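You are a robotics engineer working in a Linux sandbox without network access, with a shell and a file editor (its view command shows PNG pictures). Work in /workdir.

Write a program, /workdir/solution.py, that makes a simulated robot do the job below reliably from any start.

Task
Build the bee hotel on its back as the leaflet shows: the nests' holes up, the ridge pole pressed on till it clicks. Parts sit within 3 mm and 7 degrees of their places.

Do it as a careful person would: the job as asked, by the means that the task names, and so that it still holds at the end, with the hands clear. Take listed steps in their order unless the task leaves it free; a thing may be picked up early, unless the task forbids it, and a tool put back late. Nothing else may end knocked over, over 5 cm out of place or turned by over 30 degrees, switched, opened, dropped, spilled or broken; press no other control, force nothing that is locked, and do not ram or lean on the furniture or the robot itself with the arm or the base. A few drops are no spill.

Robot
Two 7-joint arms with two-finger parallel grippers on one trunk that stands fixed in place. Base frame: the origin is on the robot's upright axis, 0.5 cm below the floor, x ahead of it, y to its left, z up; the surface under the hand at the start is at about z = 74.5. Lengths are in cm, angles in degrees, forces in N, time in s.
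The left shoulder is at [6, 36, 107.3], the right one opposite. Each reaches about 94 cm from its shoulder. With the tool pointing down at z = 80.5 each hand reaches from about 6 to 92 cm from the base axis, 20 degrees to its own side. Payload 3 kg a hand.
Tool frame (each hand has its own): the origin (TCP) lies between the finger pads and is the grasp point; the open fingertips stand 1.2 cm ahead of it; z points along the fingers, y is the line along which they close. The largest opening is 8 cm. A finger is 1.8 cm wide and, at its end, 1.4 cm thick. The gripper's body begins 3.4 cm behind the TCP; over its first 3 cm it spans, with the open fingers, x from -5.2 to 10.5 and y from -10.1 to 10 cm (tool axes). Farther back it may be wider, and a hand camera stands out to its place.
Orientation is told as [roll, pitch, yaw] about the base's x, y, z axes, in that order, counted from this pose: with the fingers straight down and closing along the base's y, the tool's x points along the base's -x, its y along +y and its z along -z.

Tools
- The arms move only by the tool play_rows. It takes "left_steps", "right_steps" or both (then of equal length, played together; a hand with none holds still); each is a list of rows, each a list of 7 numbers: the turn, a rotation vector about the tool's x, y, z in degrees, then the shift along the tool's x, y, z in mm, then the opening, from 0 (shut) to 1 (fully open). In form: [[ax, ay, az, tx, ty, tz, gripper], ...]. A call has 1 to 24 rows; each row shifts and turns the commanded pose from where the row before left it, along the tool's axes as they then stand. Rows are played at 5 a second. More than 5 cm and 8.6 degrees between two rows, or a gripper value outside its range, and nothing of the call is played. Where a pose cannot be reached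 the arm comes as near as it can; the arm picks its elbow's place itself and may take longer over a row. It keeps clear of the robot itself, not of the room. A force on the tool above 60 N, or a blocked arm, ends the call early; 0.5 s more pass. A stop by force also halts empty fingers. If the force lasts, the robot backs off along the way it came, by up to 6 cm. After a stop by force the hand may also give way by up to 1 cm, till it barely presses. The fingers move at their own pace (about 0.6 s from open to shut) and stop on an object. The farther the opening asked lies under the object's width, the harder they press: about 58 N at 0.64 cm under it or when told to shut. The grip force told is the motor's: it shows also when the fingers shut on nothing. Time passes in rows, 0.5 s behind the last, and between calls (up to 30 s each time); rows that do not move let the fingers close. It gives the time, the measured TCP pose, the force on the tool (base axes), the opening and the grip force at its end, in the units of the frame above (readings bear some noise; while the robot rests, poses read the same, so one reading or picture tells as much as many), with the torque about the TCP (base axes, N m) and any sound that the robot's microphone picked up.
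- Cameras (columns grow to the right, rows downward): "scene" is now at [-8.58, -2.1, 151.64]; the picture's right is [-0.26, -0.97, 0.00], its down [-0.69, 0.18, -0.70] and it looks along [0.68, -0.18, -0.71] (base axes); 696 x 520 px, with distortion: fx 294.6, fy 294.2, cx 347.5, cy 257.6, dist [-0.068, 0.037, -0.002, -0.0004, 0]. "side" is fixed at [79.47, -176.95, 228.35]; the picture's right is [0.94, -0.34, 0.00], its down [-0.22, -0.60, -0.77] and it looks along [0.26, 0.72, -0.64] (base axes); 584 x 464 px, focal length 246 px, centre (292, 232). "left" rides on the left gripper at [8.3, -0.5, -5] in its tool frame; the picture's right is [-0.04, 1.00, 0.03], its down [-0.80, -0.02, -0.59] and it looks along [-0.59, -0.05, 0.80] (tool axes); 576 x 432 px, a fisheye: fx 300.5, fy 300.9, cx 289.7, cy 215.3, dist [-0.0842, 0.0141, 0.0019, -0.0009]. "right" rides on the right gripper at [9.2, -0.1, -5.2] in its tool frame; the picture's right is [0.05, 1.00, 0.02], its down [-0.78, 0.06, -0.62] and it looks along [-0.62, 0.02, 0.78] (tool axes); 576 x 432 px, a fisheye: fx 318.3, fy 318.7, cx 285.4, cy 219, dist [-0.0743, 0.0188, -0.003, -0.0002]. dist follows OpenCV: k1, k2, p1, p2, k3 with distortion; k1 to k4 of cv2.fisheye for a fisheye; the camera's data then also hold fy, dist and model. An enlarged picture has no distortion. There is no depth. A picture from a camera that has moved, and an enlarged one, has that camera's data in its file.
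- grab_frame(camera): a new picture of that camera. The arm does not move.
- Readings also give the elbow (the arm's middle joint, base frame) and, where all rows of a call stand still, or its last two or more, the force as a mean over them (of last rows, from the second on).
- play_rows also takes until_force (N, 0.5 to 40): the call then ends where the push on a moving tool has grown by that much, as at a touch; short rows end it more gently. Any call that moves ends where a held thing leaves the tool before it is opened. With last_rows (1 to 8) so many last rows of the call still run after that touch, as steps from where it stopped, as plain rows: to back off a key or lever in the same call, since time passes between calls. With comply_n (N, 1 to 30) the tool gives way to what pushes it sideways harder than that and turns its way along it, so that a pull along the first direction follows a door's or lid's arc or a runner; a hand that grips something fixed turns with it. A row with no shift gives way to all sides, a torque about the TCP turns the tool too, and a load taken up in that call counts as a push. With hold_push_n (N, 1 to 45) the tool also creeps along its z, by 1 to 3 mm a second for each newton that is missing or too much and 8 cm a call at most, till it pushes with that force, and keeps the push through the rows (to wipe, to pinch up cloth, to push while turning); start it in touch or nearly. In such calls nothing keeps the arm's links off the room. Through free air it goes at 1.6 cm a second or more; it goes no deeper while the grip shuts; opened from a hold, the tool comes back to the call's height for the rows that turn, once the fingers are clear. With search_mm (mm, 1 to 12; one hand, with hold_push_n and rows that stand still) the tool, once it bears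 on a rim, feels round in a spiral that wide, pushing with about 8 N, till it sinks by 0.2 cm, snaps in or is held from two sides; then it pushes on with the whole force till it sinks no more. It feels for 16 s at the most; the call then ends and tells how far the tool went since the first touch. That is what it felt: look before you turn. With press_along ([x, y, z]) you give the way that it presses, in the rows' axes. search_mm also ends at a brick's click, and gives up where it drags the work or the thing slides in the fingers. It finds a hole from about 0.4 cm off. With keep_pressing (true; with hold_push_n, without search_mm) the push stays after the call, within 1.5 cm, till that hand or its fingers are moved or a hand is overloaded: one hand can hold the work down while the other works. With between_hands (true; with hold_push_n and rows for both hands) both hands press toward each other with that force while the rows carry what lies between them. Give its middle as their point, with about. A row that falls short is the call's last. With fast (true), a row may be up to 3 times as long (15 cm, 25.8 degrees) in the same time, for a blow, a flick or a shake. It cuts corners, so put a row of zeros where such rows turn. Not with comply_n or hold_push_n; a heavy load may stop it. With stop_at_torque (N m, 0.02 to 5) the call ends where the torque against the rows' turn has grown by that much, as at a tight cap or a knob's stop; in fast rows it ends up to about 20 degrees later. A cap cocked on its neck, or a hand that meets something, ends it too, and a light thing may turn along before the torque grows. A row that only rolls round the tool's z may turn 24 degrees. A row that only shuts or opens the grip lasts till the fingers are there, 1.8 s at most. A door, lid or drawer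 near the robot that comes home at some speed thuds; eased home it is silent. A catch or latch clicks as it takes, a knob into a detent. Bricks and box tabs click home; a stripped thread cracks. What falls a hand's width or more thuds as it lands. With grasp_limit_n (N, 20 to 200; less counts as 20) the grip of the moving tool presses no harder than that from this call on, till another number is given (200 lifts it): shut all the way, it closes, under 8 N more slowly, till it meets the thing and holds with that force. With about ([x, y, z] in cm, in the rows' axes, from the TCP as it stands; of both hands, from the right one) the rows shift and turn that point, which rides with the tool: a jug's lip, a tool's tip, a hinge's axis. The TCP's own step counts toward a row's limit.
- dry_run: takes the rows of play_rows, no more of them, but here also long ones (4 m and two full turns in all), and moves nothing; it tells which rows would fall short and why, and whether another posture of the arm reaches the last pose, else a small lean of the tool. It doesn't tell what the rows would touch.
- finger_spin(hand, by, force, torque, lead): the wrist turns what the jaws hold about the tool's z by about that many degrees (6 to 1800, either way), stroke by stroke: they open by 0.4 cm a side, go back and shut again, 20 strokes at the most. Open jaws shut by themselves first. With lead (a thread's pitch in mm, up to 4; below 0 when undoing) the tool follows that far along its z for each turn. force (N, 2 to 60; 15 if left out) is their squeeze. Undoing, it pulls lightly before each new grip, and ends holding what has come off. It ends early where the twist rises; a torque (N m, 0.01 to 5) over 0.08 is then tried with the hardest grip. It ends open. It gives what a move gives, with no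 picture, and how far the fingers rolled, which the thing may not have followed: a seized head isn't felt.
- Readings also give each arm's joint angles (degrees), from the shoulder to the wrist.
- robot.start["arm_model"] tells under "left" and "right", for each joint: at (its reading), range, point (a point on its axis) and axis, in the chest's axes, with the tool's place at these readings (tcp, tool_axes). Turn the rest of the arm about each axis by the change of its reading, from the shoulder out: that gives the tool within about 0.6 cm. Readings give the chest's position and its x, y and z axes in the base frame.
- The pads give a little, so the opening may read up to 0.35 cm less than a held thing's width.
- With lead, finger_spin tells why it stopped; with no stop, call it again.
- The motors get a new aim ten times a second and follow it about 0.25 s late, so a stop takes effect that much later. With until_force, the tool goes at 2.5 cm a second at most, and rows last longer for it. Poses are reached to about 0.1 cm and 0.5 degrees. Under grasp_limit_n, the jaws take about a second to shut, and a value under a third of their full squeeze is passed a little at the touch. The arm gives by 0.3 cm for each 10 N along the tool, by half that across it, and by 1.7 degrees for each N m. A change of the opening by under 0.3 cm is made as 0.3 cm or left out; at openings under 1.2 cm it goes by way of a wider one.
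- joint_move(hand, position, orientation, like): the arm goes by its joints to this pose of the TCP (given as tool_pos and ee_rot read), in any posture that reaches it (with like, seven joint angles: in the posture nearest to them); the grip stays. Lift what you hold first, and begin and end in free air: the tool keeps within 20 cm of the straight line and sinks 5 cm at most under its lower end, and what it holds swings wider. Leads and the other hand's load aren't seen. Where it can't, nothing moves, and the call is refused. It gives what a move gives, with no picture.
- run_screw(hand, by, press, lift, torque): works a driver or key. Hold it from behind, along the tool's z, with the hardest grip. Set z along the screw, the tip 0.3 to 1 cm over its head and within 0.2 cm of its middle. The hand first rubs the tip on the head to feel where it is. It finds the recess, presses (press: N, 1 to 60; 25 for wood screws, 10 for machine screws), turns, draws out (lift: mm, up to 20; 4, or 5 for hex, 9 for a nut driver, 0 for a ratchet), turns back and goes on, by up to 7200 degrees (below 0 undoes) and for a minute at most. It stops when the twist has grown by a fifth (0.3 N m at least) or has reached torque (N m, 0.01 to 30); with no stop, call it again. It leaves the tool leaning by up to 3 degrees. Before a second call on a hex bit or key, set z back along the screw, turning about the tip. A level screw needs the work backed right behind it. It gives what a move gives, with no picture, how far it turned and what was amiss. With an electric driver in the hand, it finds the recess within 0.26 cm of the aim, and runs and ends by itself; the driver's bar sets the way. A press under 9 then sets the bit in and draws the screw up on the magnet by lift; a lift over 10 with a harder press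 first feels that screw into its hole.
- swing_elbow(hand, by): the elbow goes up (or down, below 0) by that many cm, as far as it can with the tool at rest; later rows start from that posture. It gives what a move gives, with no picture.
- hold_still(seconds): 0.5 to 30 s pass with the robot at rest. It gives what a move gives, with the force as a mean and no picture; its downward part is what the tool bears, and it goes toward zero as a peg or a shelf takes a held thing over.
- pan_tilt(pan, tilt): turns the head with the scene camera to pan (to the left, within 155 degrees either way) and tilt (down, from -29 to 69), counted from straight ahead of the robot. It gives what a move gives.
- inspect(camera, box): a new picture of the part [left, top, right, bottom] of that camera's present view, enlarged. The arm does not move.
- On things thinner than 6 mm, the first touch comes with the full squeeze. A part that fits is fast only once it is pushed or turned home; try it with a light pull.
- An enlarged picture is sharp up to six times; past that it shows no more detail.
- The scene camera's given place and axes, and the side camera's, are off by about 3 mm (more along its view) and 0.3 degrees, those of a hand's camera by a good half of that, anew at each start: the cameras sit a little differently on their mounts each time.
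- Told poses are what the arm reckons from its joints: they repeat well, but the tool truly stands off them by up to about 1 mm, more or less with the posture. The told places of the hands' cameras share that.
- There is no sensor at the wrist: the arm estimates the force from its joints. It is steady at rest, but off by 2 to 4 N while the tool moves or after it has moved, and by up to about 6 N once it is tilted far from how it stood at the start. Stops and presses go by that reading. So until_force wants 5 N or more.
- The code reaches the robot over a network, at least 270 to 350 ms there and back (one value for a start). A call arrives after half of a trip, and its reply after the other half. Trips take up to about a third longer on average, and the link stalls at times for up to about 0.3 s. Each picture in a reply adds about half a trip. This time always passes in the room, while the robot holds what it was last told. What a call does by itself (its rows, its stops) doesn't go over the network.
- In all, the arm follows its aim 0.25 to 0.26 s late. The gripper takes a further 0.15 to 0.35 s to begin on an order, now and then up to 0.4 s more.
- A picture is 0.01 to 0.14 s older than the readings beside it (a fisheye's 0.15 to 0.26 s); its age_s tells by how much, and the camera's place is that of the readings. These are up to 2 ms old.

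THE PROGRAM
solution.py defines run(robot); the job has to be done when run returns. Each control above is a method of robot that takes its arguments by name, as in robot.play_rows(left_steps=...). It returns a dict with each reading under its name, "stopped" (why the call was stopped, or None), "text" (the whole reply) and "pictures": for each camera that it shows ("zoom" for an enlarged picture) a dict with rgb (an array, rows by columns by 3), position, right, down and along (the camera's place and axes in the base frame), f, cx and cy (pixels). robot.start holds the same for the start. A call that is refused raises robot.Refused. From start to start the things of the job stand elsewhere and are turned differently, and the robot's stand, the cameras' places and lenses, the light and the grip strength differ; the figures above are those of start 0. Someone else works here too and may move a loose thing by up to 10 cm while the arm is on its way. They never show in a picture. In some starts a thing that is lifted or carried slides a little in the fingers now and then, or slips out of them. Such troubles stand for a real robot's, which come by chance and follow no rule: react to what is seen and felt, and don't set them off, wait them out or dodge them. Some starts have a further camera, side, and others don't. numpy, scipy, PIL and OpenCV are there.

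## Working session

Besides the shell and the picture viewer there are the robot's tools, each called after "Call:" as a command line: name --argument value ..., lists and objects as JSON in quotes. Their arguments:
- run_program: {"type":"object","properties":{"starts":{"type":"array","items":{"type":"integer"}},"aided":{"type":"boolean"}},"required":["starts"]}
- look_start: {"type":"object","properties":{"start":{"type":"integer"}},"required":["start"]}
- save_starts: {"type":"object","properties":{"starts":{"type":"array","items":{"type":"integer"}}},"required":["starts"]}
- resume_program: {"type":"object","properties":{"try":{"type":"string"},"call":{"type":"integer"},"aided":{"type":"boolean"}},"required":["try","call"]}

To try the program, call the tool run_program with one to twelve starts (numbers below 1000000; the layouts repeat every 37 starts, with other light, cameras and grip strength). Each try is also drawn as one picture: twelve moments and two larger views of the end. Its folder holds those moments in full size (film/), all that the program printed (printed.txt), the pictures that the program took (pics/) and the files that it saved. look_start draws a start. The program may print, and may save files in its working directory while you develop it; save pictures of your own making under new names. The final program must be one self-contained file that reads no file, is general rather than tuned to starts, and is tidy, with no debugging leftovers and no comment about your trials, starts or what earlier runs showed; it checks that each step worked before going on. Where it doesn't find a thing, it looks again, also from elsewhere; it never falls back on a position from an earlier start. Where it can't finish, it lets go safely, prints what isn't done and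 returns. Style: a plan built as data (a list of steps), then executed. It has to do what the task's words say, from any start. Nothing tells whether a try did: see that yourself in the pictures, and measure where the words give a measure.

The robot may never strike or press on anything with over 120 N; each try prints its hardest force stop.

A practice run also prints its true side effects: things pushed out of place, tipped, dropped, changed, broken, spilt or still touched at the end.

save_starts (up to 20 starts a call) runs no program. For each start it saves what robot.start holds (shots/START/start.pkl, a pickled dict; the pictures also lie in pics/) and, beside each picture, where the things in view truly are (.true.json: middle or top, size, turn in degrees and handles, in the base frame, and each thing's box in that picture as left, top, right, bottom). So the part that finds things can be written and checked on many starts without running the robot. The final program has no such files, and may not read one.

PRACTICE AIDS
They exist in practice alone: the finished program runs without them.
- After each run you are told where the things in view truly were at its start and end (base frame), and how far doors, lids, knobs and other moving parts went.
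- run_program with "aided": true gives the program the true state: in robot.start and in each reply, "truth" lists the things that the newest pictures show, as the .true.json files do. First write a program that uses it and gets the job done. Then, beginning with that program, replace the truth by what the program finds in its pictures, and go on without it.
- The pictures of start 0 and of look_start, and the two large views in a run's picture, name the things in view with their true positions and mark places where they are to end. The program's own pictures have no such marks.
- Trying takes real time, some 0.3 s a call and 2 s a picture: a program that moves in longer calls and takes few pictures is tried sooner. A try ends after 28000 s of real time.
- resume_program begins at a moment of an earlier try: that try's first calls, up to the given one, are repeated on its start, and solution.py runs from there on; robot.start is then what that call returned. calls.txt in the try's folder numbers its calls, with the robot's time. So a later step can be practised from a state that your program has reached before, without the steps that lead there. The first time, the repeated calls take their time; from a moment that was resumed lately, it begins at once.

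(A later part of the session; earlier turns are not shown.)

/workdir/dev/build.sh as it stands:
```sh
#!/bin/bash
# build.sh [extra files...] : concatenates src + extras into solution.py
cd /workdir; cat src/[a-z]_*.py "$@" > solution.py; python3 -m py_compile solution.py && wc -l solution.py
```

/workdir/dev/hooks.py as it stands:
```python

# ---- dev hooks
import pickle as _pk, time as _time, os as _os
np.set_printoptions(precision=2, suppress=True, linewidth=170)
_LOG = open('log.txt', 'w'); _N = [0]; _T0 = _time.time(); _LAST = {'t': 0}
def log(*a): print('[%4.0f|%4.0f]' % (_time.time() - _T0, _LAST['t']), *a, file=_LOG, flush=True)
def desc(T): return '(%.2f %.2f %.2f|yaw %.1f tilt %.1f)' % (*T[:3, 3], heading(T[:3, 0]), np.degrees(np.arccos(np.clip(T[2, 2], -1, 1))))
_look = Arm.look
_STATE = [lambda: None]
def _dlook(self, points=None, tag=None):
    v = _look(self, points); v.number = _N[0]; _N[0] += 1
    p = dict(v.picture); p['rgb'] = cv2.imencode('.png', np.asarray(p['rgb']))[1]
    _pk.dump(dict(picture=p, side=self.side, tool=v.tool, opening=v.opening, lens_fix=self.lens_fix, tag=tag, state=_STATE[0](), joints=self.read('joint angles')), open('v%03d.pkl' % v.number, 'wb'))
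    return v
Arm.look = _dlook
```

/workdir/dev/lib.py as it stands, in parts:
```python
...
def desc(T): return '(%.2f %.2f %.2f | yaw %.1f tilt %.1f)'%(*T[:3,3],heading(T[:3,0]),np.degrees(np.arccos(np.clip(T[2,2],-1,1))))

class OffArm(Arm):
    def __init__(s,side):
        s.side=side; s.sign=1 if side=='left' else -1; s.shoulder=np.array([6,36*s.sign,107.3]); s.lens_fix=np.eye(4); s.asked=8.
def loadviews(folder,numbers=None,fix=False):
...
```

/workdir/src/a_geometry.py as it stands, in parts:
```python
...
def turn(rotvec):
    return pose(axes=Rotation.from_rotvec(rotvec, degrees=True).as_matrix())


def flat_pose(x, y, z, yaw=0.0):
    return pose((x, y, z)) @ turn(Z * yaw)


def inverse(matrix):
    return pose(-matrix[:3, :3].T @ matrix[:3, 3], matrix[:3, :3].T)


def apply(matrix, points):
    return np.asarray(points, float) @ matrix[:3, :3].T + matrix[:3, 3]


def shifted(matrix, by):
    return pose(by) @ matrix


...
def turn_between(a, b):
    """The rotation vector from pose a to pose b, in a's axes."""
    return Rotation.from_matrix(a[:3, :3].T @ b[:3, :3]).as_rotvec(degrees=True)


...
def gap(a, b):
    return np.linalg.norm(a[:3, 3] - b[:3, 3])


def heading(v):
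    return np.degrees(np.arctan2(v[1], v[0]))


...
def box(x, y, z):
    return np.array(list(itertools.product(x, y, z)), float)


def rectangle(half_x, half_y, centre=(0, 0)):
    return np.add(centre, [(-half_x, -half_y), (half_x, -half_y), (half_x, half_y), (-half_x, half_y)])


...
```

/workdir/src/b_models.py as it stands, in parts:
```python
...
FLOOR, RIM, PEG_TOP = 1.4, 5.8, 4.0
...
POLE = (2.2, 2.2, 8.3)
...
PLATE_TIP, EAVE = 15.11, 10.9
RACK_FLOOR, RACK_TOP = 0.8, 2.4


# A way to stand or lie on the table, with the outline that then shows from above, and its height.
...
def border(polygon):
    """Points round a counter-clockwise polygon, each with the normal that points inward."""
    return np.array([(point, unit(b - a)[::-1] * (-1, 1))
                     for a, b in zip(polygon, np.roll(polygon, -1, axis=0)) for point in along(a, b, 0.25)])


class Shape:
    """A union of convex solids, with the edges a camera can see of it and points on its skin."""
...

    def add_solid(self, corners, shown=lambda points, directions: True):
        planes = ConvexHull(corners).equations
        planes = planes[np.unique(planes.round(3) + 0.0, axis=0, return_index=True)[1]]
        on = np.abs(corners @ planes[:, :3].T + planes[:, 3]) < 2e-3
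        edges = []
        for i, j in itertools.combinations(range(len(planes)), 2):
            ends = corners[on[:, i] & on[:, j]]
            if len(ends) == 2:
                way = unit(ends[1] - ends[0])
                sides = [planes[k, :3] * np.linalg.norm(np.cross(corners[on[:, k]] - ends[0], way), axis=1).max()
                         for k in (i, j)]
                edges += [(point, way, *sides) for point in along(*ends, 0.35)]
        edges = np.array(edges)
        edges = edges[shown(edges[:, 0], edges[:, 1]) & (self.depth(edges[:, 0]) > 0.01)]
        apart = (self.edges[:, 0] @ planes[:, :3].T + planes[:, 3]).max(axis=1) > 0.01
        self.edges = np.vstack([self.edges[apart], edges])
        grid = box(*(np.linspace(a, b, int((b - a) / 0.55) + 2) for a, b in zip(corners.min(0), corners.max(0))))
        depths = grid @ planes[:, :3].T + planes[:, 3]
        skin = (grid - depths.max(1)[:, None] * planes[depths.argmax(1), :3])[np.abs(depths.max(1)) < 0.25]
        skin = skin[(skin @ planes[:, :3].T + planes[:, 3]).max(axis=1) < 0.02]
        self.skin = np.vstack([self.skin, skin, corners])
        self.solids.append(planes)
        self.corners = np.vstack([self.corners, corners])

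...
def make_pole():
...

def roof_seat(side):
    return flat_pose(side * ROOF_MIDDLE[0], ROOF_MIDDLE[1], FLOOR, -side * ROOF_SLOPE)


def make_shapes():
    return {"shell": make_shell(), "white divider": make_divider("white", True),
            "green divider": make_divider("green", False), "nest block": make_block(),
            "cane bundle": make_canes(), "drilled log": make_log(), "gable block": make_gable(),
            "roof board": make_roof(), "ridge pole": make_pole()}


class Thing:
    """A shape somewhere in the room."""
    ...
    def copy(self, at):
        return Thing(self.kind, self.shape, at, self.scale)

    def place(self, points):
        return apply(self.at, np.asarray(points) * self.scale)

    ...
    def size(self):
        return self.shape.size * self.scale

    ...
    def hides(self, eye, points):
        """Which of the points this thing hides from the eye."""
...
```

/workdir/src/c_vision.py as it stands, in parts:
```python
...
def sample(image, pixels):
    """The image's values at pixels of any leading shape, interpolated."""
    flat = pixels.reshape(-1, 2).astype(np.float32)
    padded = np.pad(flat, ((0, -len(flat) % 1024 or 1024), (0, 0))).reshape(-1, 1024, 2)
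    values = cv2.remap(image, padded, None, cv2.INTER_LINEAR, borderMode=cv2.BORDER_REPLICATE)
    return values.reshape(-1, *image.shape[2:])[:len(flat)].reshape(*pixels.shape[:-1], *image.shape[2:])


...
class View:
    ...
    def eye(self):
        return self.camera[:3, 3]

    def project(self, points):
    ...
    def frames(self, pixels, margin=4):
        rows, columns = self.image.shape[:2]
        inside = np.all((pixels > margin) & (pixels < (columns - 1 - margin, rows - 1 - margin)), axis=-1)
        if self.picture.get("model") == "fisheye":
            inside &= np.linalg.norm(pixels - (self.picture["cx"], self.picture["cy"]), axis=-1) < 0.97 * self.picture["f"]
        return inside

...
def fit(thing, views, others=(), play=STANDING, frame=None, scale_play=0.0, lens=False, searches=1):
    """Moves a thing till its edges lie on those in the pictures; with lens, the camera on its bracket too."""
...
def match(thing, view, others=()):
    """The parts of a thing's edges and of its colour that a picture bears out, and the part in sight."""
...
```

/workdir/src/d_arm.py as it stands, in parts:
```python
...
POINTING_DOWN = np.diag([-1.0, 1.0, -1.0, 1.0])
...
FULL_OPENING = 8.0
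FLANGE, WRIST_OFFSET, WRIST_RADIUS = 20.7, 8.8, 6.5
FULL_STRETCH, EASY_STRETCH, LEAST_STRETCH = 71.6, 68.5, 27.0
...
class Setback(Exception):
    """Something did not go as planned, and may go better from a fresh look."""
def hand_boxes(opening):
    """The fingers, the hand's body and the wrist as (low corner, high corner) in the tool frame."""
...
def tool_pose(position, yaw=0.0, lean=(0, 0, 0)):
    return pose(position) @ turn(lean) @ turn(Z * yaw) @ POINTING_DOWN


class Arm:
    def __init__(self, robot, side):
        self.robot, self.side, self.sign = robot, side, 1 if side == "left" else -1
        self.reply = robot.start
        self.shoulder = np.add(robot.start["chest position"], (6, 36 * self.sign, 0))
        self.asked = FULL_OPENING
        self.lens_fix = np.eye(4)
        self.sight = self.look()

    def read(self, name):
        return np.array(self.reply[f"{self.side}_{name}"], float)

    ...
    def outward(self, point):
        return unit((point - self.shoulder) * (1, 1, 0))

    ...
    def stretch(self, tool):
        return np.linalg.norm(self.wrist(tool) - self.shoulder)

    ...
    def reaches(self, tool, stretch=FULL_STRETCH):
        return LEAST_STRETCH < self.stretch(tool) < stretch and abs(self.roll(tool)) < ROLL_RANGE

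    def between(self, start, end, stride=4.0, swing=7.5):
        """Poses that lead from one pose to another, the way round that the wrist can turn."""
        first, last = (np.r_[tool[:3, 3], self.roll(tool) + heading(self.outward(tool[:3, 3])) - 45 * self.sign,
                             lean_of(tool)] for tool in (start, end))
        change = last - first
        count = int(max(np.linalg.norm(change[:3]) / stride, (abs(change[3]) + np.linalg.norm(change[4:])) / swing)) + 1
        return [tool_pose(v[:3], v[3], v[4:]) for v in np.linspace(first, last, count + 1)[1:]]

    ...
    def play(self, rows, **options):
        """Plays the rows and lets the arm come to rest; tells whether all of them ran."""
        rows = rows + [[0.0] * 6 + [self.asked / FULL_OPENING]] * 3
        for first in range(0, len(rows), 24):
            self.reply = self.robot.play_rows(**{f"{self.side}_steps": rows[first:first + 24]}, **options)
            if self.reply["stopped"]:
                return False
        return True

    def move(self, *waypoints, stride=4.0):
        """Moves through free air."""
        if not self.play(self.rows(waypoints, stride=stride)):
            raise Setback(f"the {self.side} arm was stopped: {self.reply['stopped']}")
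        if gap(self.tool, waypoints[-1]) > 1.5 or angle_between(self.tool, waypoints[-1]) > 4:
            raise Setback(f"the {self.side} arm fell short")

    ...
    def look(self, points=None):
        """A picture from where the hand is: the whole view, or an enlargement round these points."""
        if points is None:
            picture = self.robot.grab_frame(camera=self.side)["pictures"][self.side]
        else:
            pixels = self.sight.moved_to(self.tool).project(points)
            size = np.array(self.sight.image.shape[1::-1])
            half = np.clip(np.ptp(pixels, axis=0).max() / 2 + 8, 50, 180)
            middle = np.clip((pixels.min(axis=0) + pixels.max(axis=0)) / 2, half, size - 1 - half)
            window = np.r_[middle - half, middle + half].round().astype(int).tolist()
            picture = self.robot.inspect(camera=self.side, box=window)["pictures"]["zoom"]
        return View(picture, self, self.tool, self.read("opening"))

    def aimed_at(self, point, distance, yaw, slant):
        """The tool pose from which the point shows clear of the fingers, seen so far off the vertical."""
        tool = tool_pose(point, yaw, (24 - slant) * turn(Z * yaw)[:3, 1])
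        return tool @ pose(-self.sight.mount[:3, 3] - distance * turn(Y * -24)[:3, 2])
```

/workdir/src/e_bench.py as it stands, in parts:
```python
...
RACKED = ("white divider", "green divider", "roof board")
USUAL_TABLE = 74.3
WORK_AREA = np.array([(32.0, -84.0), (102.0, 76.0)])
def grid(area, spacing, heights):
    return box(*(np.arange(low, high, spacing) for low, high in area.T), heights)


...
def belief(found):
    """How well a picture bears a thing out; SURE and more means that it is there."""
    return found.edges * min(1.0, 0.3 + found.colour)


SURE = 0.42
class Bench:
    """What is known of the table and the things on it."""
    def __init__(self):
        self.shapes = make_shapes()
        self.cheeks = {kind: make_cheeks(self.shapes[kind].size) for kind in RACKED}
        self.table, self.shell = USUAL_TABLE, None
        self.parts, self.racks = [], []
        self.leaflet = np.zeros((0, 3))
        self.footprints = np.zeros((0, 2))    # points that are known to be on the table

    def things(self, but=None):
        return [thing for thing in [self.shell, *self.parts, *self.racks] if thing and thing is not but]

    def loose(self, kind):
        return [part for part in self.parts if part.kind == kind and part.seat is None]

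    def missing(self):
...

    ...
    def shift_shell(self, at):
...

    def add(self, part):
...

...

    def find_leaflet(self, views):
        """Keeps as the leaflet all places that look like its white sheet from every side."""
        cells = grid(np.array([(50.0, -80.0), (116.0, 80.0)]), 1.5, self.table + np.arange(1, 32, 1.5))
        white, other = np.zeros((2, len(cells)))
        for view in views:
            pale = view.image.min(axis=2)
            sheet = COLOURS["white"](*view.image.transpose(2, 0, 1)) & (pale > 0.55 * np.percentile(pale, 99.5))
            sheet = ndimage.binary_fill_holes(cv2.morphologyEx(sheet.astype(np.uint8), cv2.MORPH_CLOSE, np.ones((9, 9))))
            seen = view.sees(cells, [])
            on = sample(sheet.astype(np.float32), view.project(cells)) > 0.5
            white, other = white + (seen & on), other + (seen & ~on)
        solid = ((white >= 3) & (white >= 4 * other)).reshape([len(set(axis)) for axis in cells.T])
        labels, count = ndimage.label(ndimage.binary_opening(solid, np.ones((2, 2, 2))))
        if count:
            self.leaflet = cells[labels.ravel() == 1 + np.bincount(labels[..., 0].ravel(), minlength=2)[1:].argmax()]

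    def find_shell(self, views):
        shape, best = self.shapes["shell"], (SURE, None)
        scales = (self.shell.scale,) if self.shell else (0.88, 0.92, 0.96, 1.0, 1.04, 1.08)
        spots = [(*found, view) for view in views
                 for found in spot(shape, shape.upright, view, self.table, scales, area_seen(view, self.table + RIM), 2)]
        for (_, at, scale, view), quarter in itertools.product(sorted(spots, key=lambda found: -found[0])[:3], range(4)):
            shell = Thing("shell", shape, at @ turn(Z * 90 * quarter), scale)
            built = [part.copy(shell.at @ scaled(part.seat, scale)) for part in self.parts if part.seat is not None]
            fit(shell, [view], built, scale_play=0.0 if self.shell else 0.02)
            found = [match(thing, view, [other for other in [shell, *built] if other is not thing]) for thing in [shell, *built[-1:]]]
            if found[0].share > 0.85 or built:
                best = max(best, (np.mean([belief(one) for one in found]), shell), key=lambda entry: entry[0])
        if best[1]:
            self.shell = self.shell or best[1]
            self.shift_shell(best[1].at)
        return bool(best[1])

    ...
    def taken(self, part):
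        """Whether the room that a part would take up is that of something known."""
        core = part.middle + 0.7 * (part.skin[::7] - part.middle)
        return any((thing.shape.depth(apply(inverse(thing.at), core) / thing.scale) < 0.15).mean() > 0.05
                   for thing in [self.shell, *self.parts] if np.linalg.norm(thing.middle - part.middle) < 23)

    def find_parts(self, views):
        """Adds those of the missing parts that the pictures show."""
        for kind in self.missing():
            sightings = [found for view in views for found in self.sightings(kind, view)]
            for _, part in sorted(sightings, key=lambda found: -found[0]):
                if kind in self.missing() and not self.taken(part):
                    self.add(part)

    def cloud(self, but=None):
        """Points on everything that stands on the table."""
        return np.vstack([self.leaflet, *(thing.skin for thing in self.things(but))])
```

```bash
cd /workdir && python3 - <<'E'
s=open('src/b_models.py').read()
s=s.replace("RACK_FLOOR, RACK_TOP = 0.8, 2.4\n","RACK_FLOOR, RACK_TOP = 0.8, 2.4\nLEAFLET = (14.5, 42.0, 27.0)\n")
s=s.replace('''def roof_seat''','''def make_leaflet():
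    """The leaflet stands like a tent, with its origin at the foot of its face."""
    shape = Shape(LEAFLET, "white", 360)
    depth, width, height = LEAFLET
    corners = [(x, y, z) for x, z in ((0, 0), (depth, height), (1.5 * depth, 0)) for y in (-width / 2, width / 2)]
    shape.add_solid(np.array(corners), lambda p, d: p[:, 0] < depth + 0.01, spacing=1.2)
    return shape


def roof_seat''')
s=s.replace('''"ridge pole": make_pole()}''','''"ridge pole": make_pole(), "leaflet": make_leaflet()}''')
s=s.replace("shown=lambda points, directions: True):","shown=lambda points, directions: True, spacing=0.5):").replace("int((b - a) / 0.55)","int((b - a) / spacing)").replace("[np.abs(depths.max(1)) < 0.25]","[np.abs(depths.max(1)) < spacing / 2]")
open('src/b_models.py','w').write(s)

s=open('src/e_bench.py').read()
a=s.index("    def find_leaflet"); b=s.index("    def find_shell")
s=s[:a]+'''    def find_leaflet(self, views):
        """Finds the leaflet as the face that is paler all round than what lies just beyond its border."""
        depth, width, height = LEAFLET
        rim = border(rectangle(5, 5))[::4]
        inner, outer = ((rim[:, 0] + way * 0.4 * rim[:, 1] + (5, 0)) / 10 @ [(depth, 0, height), (0, width, 0)] for way in (1, -1))
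        places, yaws = grid(np.array([(60, -60), (112, 50)]), 2.0, [self.table]), np.arange(-45, 46, 5)
        scores = np.zeros((len(yaws), len(places)))
        for view in views:
            pale = np.log(cv2.GaussianBlur(view.image.min(axis=2), (0, 0), 1.5) + 15)
            for row, yaw in enumerate(yaws):
                near, far = (view.project(places[:, None] + apply(turn(Z * yaw), points)) for points in (inner, outer))
                scores[row] += np.mean(np.clip(sample(pale, near) - sample(pale, far), -0.3, 0.7) * view.frames(far), axis=1)
        row, column = np.unravel_index(scores.argmax(), scores.shape)
        if scores.max() > 0.1 * len(views):
            self.leaflet = Thing("leaflet", self.shapes["leaflet"], flat_pose(*places[column], yaws[row]), 1.0)
            fit(self.leaflet, views, play=(0.8, 0.8, 0.5, 0.1, 1.0, 2.0), scale_play=0.02)

'''+s[b:]
s=s.replace('''        self.table, self.shell = USUAL_TABLE, None
''','''        self.table, self.shell, self.leaflet = USUAL_TABLE, None, None
''').replace("        self.leaflet = np.zeros((0, 3))\n","").replace("[self.shell, *self.parts, *self.racks] if","[self.shell, self.leaflet, *self.parts, *self.racks] if")
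s=s.replace("np.vstack([self.leaflet, *(thing.skin","np.vstack([np.zeros((0, 3)), *(thing.skin")
s=s.replace('''                   for thing in [self.shell, *self.parts] if np.linalg.norm(thing.middle - part.middle) < 23)''','''                   for thing in self.things() if thing.kind != "rack")''')
a=s.index("    def find_parts"); b=s.index("    def cloud")
s=s[:a]+'''    def find_parts(self, views):
        """Adds those of the missing parts that the pictures show; a plain shape takes more evidence."""
        for kind in self.missing():
            sightings = [found for view in views for found in self.sightings(kind, view)]
            backed = [(score + sum(more for more, other in sightings if np.linalg.norm(other.middle - part.middle) < 1.2), part)
                      for score, part in sightings]
            for evidence, part in sorted(backed, key=lambda found: -found[0]):
                enough = 0.45 if kind in NESTS and part.at[2, 2] > 0.9 else 0.85
                if kind in self.missing() and evidence > enough and not self.taken(part):
                    self.add(part)

'''+s[b:]
s=s.replace("USUAL_TABLE =",'NESTS = ("drilled log", "cane bundle", "nest block")\nUSUAL_TABLE =')
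open('src/e_bench.py','w').write(s)
E
cat > src/f_routes.py <<'E'
# ---------------------------------------------------------------------------- routes


def hand_points(opening):
    return np.vstack([box(*(np.linspace(a, b, int((b - a) / 3) + 2) for a, b in zip(low, high)))
                      for low, high in hand_boxes(opening)])


def raised_to(tool, level):
    return shifted(tool, Z * max(0.0, level - tool[2, 3]))


def route(bench, arm, goal):
    """Waypoints that take the hand and its load to a pose, as low as things allow and round the leaflet."""
    corner, cloud = np.array([0, -130]), bench.cloud(but=arm.load)
    relief = np.full((160, 260), bench.table)

    def cells(points):
        return tuple(np.clip(np.rint(points[:, :2] - corner), 0, np.subtract(relief.shape, 1)).astype(int).T)

    np.maximum.at(relief, cells(cloud), cloud[:, 2])
    relief = ndimage.maximum_filter(relief, 3) + 1.3
    points = hand_points(max(arm.asked, arm.read("opening")))
    if arm.load:
        points = np.vstack([points, apply(inverse(arm.tool), arm.load.skin)])
    start, best = arm.tool, (np.inf, None)
    for bend in (0, 10, 20, 30):
        straight = arm.between(start, goal, stride=2)
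        halfway = straight[len(straight) // 2]
        ends = [start, *[shifted(halfway, -bend * arm.outward(halfway[:3, 3]))] * bool(bend), goal]
        way = [tool for a, b in zip(ends, ends[1:]) for tool in arm.between(a, b, stride=1.5)]
        level = -np.inf
        for tool in way:
            placed = np.vstack([apply(tool, points), arm.wrist(tool) + box(*[(-4, -1.5, 1.5, 4)] * 2, [-WRIST_RADIUS])])
            level = max(level, tool[2, 3] + np.max(relief[cells(placed)] - placed[:, 2]))
        cost = level + 0.15 * bend + 100 * any(arm.stretch(raised_to(tool, level)) > FULL_STRETCH + 0.3 for tool in way)
        best = min(best, (cost, [raised_to(tool, level) for tool in ends] + [goal]), key=lambda entry: entry[0])
        if level < bench.table + 20 and cost < level + 50:
            break
    return best[1]


def clearance(arm, tool, opening, cloud):
    """How far the fingers, and how far the rest of the hand, stay from these points."""
    local = apply(inverse(tool), cloud)
    local = local[(np.abs(local[:, :2]) < 14).all(axis=1)]
    gaps = [np.sqrt(np.sum(np.maximum(np.maximum(low - local, local - high), 0) ** 2, axis=1).min(initial=9))
            for low, high in hand_boxes(opening)]
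    wrist = np.linalg.norm(cloud - arm.wrist(tool), axis=1).min(initial=99) - WRIST_RADIUS
    return min(gaps[:6]), min(*gaps[6:], wrist)


E
cat > src/h_builder.py <<'E'
# ---------------------------------------------------------------------------- looking about

SURVEY_HEIGHT = 117.0
SURVEY_SPOTS = ((49, 58), (68, 48), (49, 35), (68, 16), (49, 12))
# The looks at the shell that tell how a camera sits: distance, yaw off the arm's line, slant.
GAUGING_LOOKS = ((34, 0, 30), (18, 0, 48), (20, 0, 4), (19, 45, 46), (20, 90, 24), (19, -45, 46),
                 (20, -100, 36), (19, -180, 24), (30, -180, 4))


class Scout:
    """Moves the arms about and keeps the bench up to date."""

    def __init__(self, robot):
        self.arms = [Arm(robot, side) for side in ("left", "right")]
        self.bench = Bench()

    def park(self, arm):
        home = tool_pose((34, 58 * arm.sign, SURVEY_HEIGHT - 4))
        if gap(arm.tool, home) > 3:
            arm.move(*route(self.bench, arm, home))

    def travel(self, arm, goal):
        for other in self.arms:
            if other is not arm:
                self.park(other)
        arm.move(*route(self.bench, arm, goal), stride=3.0 if arm.load else 4.5)

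    def can_look_from(self, arm, tool):
        return (arm.reaches(tool, FULL_STRETCH - 1) and tool[2, 3] > self.bench.table + 12
                and min(clearance(arm, tool, FULL_OPENING, self.bench.cloud())) > 2)

    def overview(self, shift=(0, 0)):
        """Enlarged pictures of the whole table; the leaflet is looked for on the way."""
        views, wide = [], []
        for arm, (x, y) in itertools.product(self.arms, np.add(SURVEY_SPOTS, shift)):
            arm.asked = FULL_OPENING
            self.travel(arm, tool_pose((x, y * arm.sign, SURVEY_HEIGHT)))
            views.append(arm.look([(x + ahead, y * arm.sign, USUAL_TABLE + 4) for ahead in (-11, 48)]))
            if not self.bench.leaflet and x < 60 and y < 45:
                wide.append(arm.look())
        if wide:
            self.bench.find_leaflet(wide)
        return views

    def gauge(self, arm):
        """Measures the shell's size and place, and how the arm's camera sits, from several sides."""
        bench, shell, views = self.bench, self.bench.shell, []
        for distance, yaw, slant in GAUGING_LOOKS:
            point = shell.place((0, 2, RIM))
            tool = arm.aimed_at(point, distance, heading(arm.outward(point)) + yaw * arm.sign, slant)
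            if self.can_look_from(arm, tool):
                arm.asked = FULL_OPENING
                self.travel(arm, tool)
                views.append(arm.look(shell.skin if distance > 25 else None))
        if len(views) < 2:
            raise Setback("the shell is too far off to be measured")
        trial = shell.copy(shell.at)
        for some in (views[:1], views[:2], views):
            fit(trial, some, bench.things(but=shell), (0.4, 0.4, 0.5, 0.03, 0.03, 1.0), scale_play=0.015, lens=len(some) > 1, searches=2)
        if np.mean([belief(match(trial, view, bench.things(but=shell))) for view in views]) < SURE:
            arm.lens_fix = np.eye(4)
            raise Setback("the shell is not where it was seen")
        for thing in [shell, *bench.parts]:
            thing.scale = trial.scale
        bench.shift_shell(trial.at)
        bench.table = trial.at[2, 3]


E
python3 - <<'E'
s=open('/workdir/src/d_arm.py').read()
s=s.replace("        self.lens_fix = np.eye(4)\n","        self.lens_fix = np.eye(4)\n        self.load, self.hold = None, None    # the thing held, and its pose in the tool frame\n")
s=s.replace('''            if self.reply["stopped"]:
                return False''','''            if self.load:
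                self.load.at = self.tool @ self.hold
            if self.reply["stopped"]:
                return False''')
open('/workdir/src/d_arm.py','w').write(s)
s=open('/workdir/dev/lib.py').read()
s=s.replace("s.asked=8.","s.asked=8.; s.load=None")
s+='''
def loadbench(st,B=None):
    B=B or Bench(); mk=lambda t: Thing(t[0],B.shapes[t[0]],t[1],t[2]) if t else None
    B.table=st['table']; B.shell=mk(st['shell']); B.leaflet=mk(st['leaflet']); B.parts=[]; B.footprints=st['footprints']
    B.racks=[Thing('rack',B.cheeks['roof board' if t[3]<10 else 'white divider'],t[1],t[2]) for t in st['racks']]
    for t in st['parts']:
        p=mk(t); p.seat=t[4]; p.rack=B.racks[t[5]] if t[5] is not None else None; B.parts.append(p)
    return B
'''
open('/workdir/dev/lib.py','w').write(s)
E
cat >> dev/hooks.py <<'E'
def _state(B):
    f=lambda t: t and (t.kind,t.at,t.scale,t.shape.size[0],t.seat,B.racks.index(t.rack) if t.rack in B.racks else None)
    return dict(table=B.table,shell=f(B.shell),leaflet=f(B.leaflet),parts=[f(t) for t in B.parts],racks=[f(t) for t in B.racks],footprints=B.footprints)
_binit = Bench.__init__
def _dbinit(self):
    _binit(self); _STATE[0]=lambda: _state(self)
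Bench.__init__ = _dbinit
_play = Arm.play
def _dplay(self, rows, **o):
    ok=_play(self, rows, **o); r=self.reply; _LAST['t']=r['t']
    extra={k:v for k,v in r.items() if not k.startswith(('left_','right_','chest','head')) and k not in ('t','text','pictures','stopped')}
    if o or not ok or extra or not rows: log('    play',self.side,len(rows),o,desc(self.tool@POINTING_DOWN),'F',self.read('force'),'open',self.read('opening'),r['stopped'] or '',extra or '')
    return ok
Arm.play=_dplay
E
cat > dev/x_survey.py <<'E'
def run(robot):
    S=Scout(robot); B=S.bench
    views=S.overview(); log('leaflet',B.leaflet and (desc(B.leaflet.at),B.leaflet.scale))
    log(B.find_shell(views),desc(B.shell.at),B.shell.scale)
    for arm in sorted(S.arms,key=lambda a:-np.linalg.norm(a.shoulder-B.shell.middle)):
        try: n=_N[0]; S.gauge(arm); log('gauge',arm.side,n,_N[0]-n,desc(B.shell.at),B.shell.scale,arm.lens_fix[:3,3],turn_between(np.eye(4),arm.lens_fix))
        except Setback as e: log(arm.side,e)
    B.find_parts(views); log('missing',B.missing())
    for pole in B.loose('ridge pole'):
        for end in (0,1):
            p=pole.place(Z*POLE[2]*end); h=heading(pole.at[:3,2])+180*end
            for off,arm in itertools.product((0,20,-20,40,-40),S.arms):
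                t=arm.aimed_at(p,24,h+off,48)
                if S.can_look_from(arm,t) and not any(o.hides((t@arm.sight.mount)[:3,3],p[None])[0] for o in B.things(but=pole)):
                    try: S.travel(arm,t); arm.look(pole.skin,tag=('pole',end,off)); break
                    except Setback as e: log(e)
    _pk.dump((_state(B),{a.side:a.lens_fix for a in S.arms}),open('bench.pkl','wb'))
    for a in S.arms: S.park(a)
    log('end')
E
dev/build.sh dev/hooks.py dev/x_survey.py; cd dev; cat > t5.py <<'E'
from lib import *
V,A=loadviews('/workdir/runs/008_start0'); W=[v for v in V if v.tag=='wide'][1::2]; V=[v for v in V if v.tag=='survey']
B=Bench(); t0=time.time(); B.find_leaflet(W); print(time.time()-t0,desc(B.leaflet.at),B.leaflet.scale,[np.round(match(B.leaflet,v),2) for v in W],len(B.leaflet.skin))
B.find_shell(V); B.table=74.55; B.shell.scale=1.0047; B.find_parts(V); print(B.missing())
E
python3 t5.py
```

```text
1062 solution.py
0.792945146560669 (84.76 -27.02 75.03 | yaw -3.4 tilt 0.7) 1.0041622430439527 [array([0.84, 0.76, 0.88]), array([0.71, 0.61, 0.72]), array([0.64, 0.85, 0.89]), array([0.52, 0.78, 0.79])] 3036
{}
```

Call:
run_program --starts '[75,76,77]'

```text
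start 75: the program ran to its end; ended at 175 s after 66 calls; force stops 0; side effects: none; picture: runs/010_start75/film.png
truly, at the start (base frame, cm): bee hotel shell middle [74.9, -11.2, 77.1], turned -112.0 degrees; slotted divider middle [79.3, 9.2, 77.2], turned -91.0 degrees; slotted divider middle [71.4, 9.3, 77.2], turned 89.0 degrees; slotted divider middle [75.3, 9.3, 77.2], turned 89.0 degrees; slotted divider middle [67.4, 9.3, 77.2], turned -91.0 degrees; drilled log middle [78.0, -56.4, 77.4], turned 58.0 degrees; cane bundle middle [56.1, -3.2, 77.4], turned 41.0 degrees; drilled log middle [63.9, -40.0, 77.4], turned 165.0 degrees; cane bundle middle [76.1, -31.8, 77.4], turned -40.0 degrees; slotted nest block middle [86.1, -50.5, 77.4], turned 129.0 degrees; cane bundle middle [66.7, -30.7, 77.4], turned -143.0 degrees; drilled log middle [82.2, -38.3, 77.4], turned -90.0 degrees; cane bundle middle [61.4, -32.3, 77.4], turned -30.0 degrees; drilled log middle [57.4, -21.9, 77.4], turned -94.0 degrees; gable block middle [77.1, 22.2, 76.4], turned 179.0 degrees; roof board middle [77.3, 31.3, 78.7], turned 101.0 degrees
truly, at the end (base frame, cm): bee hotel shell middle [74.9, -11.2, 77.1], turned -112.0 degrees; slotted divider middle [79.3, 9.2, 77.2], turned -91.0 degrees; slotted divider middle [71.4, 9.3, 77.2], turned 89.0 degrees; slotted divider middle [75.3, 9.3, 77.2], turned 89.0 degrees; slotted divider middle [67.4, 9.3, 77.2], turned -91.0 degrees; drilled log middle [78.0, -56.4, 77.4], turned 58.0 degrees; cane bundle middle [56.1, -3.2, 77.4], turned 41.0 degrees; drilled log middle [63.9, -40.0, 77.4], turned 165.0 degrees; cane bundle middle [76.1, -31.8, 77.4], turned -40.0 degrees; slotted nest block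 middle [86.1, -50.5, 77.4], turned 129.0 degrees; cane bundle middle [66.7, -30.7, 77.4], turned -143.0 degrees; drilled log middle [82.2, -38.3, 77.4], turned -90.0 degrees; cane bundle middle [61.4, -32.3, 77.4], turned -30.0 degrees; drilled log middle [57.4, -21.9, 77.4], turned -94.0 degrees; gable block middle [77.1, 22.2, 76.4], turned 179.0 degrees; roof board middle [77.3, 31.3, 78.7], turned 101.0 degrees

start 76: the program ran to its end; ended at 189 s after 73 calls; force stops 0; side effects: none; picture: runs/010_start76/film.png
truly, at the start (base frame, cm): bee hotel shell middle [69.4, -1.3, 76.2], turned 173.0 degrees; slotted divider middle [60.2, 20.7, 76.3], turned -92.0 degrees; slotted divider middle [64.1, 20.5, 76.3], turned -92.0 degrees; slotted divider middle [56.2, 20.8, 76.3], turned 88.0 degrees; slotted divider middle [68.1, 20.3, 76.3], turned 88.0 degrees; drilled log middle [78.6, -36.6, 76.5], turned 82.0 degrees; cane bundle middle [89.0, -19.6, 76.5], turned -178.0 degrees; drilled log middle [57.1, -26.4, 76.5], turned -152.0 degrees; cane bundle middle [58.9, -49.9, 76.5], turned 71.0 degrees; slotted nest block middle [52.4, -35.2, 76.5], turned 13.0 degrees; cane bundle middle [73.1, -16.2, 76.5], turned -175.0 degrees; drilled log middle [70.0, -23.8, 76.5], turned 162.0 degrees; cane bundle middle [50.0, -26.0, 76.5], turned 84.0 degrees; drilled log middle [51.3, -4.6, 76.5], turned 22.0 degrees; gable block middle [87.1, 30.8, 75.6], turned -64.0 degrees; roof board middle [59.0, 40.4, 77.9], turned 89.0 degrees
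truly, at the end (base frame, cm): bee hotel shell middle [69.4, -1.3, 76.2], turned 173.0 degrees; slotted divider middle [60.2, 20.7, 76.3], turned -92.0 degrees; slotted divider middle [64.1, 20.5, 76.3], turned -92.0 degrees; slotted divider middle [56.2, 20.8, 76.3], turned 88.0 degrees; slotted divider middle [68.1, 20.3, 76.3], turned 88.0 degrees; drilled log middle [78.6, -36.6, 76.5], turned 82.0 degrees; cane bundle middle [89.0, -19.6, 76.5], turned -178.0 degrees; drilled log middle [57.1, -26.4, 76.5], turned -152.0 degrees; cane bundle middle [58.9, -49.9, 76.5], turned 71.0 degrees; slotted nest block middle [52.4, -35.2, 76.5], turned 13.0 degrees; cane bundle middle [73.1, -16.2, 76.5], turned -175.0 degrees; drilled log middle [70.0, -23.8, 76.5], turned 162.0 degrees; cane bundle middle [50.0, -26.0, 76.5], turned 84.0 degrees; drilled log middle [51.3, -4.6, 76.5], turned 22.0 degrees; gable block middle [87.1, 30.8, 75.6], turned -64.0 degrees; roof board middle [59.0, 40.4, 77.9], turned 89.0 degrees

start 77: the program ran to its end; ended at 180 s after 66 calls; force stops 0; side effects: none; picture: runs/010_start77/film.png
truly, at the start (base frame, cm): bee hotel shell middle [78.1, -9.4, 77.6], turned 180.0 degrees; slotted divider middle [61.7, 15.1, 77.7], turned 82.0 degrees; slotted divider middle [57.5, 15.6, 77.7], turned 82.0 degrees; slotted divider middle [53.3, 16.2, 77.7], turned 82.0 degrees; slotted divider middle [65.8, 14.5, 77.7], turned 82.0 degrees; drilled log middle [60.7, -17.5, 77.9], turned -1.0 degrees; cane bundle middle [63.1, -30.0, 77.9], turned 145.0 degrees; drilled log middle [53.2, -17.6, 77.9], turned -82.0 degrees; cane bundle middle [57.2, -35.0, 77.9], turned -127.0 degrees; slotted nest block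 middle [66.0, -39.6, 77.9], turned -42.0 degrees; cane bundle middle [86.3, -28.5, 77.9], turned -115.0 degrees; drilled log middle [57.4, -44.8, 77.9], turned -8.0 degrees; cane bundle middle [72.6, -26.1, 77.9], turned 49.0 degrees; drilled log middle [77.5, -47.0, 77.9], turned 78.0 degrees; gable block middle [78.4, 34.3, 76.8], turned 108.0 degrees; roof board middle [64.9, 35.0, 79.3], turned 101.0 degrees
truly, at the end (base frame, cm): bee hotel shell middle [78.1, -9.4, 77.6], turned 180.0 degrees; slotted divider middle [61.7, 15.1, 77.7], turned 82.0 degrees; slotted divider middle [57.5, 15.6, 77.7], turned 82.0 degrees; slotted divider middle [53.3, 16.2, 77.7], turned 82.0 degrees; slotted divider middle [65.8, 14.5, 77.7], turned 82.0 degrees; drilled log middle [60.7, -17.5, 77.9], turned -1.0 degrees; cane bundle middle [63.1, -30.0, 77.9], turned 145.0 degrees; drilled log middle [53.2, -17.6, 77.9], turned -82.0 degrees; cane bundle middle [57.2, -35.0, 77.9], turned -127.0 degrees; slotted nest block middle [66.0, -39.6, 77.9], turned -42.0 degrees; cane bundle middle [86.3, -28.5, 77.9], turned -115.0 degrees; drilled log middle [57.4, -44.8, 77.9], turned -8.0 degrees; cane bundle middle [72.6, -26.1, 77.9], turned 49.0 degrees; drilled log middle [77.5, -47.0, 77.9], turned 78.0 degrees; gable block middle [78.4, 34.3, 76.8], turned 108.0 degrees; roof board middle [64.9, 35.0, 79.3], turned 101.0 degrees
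```

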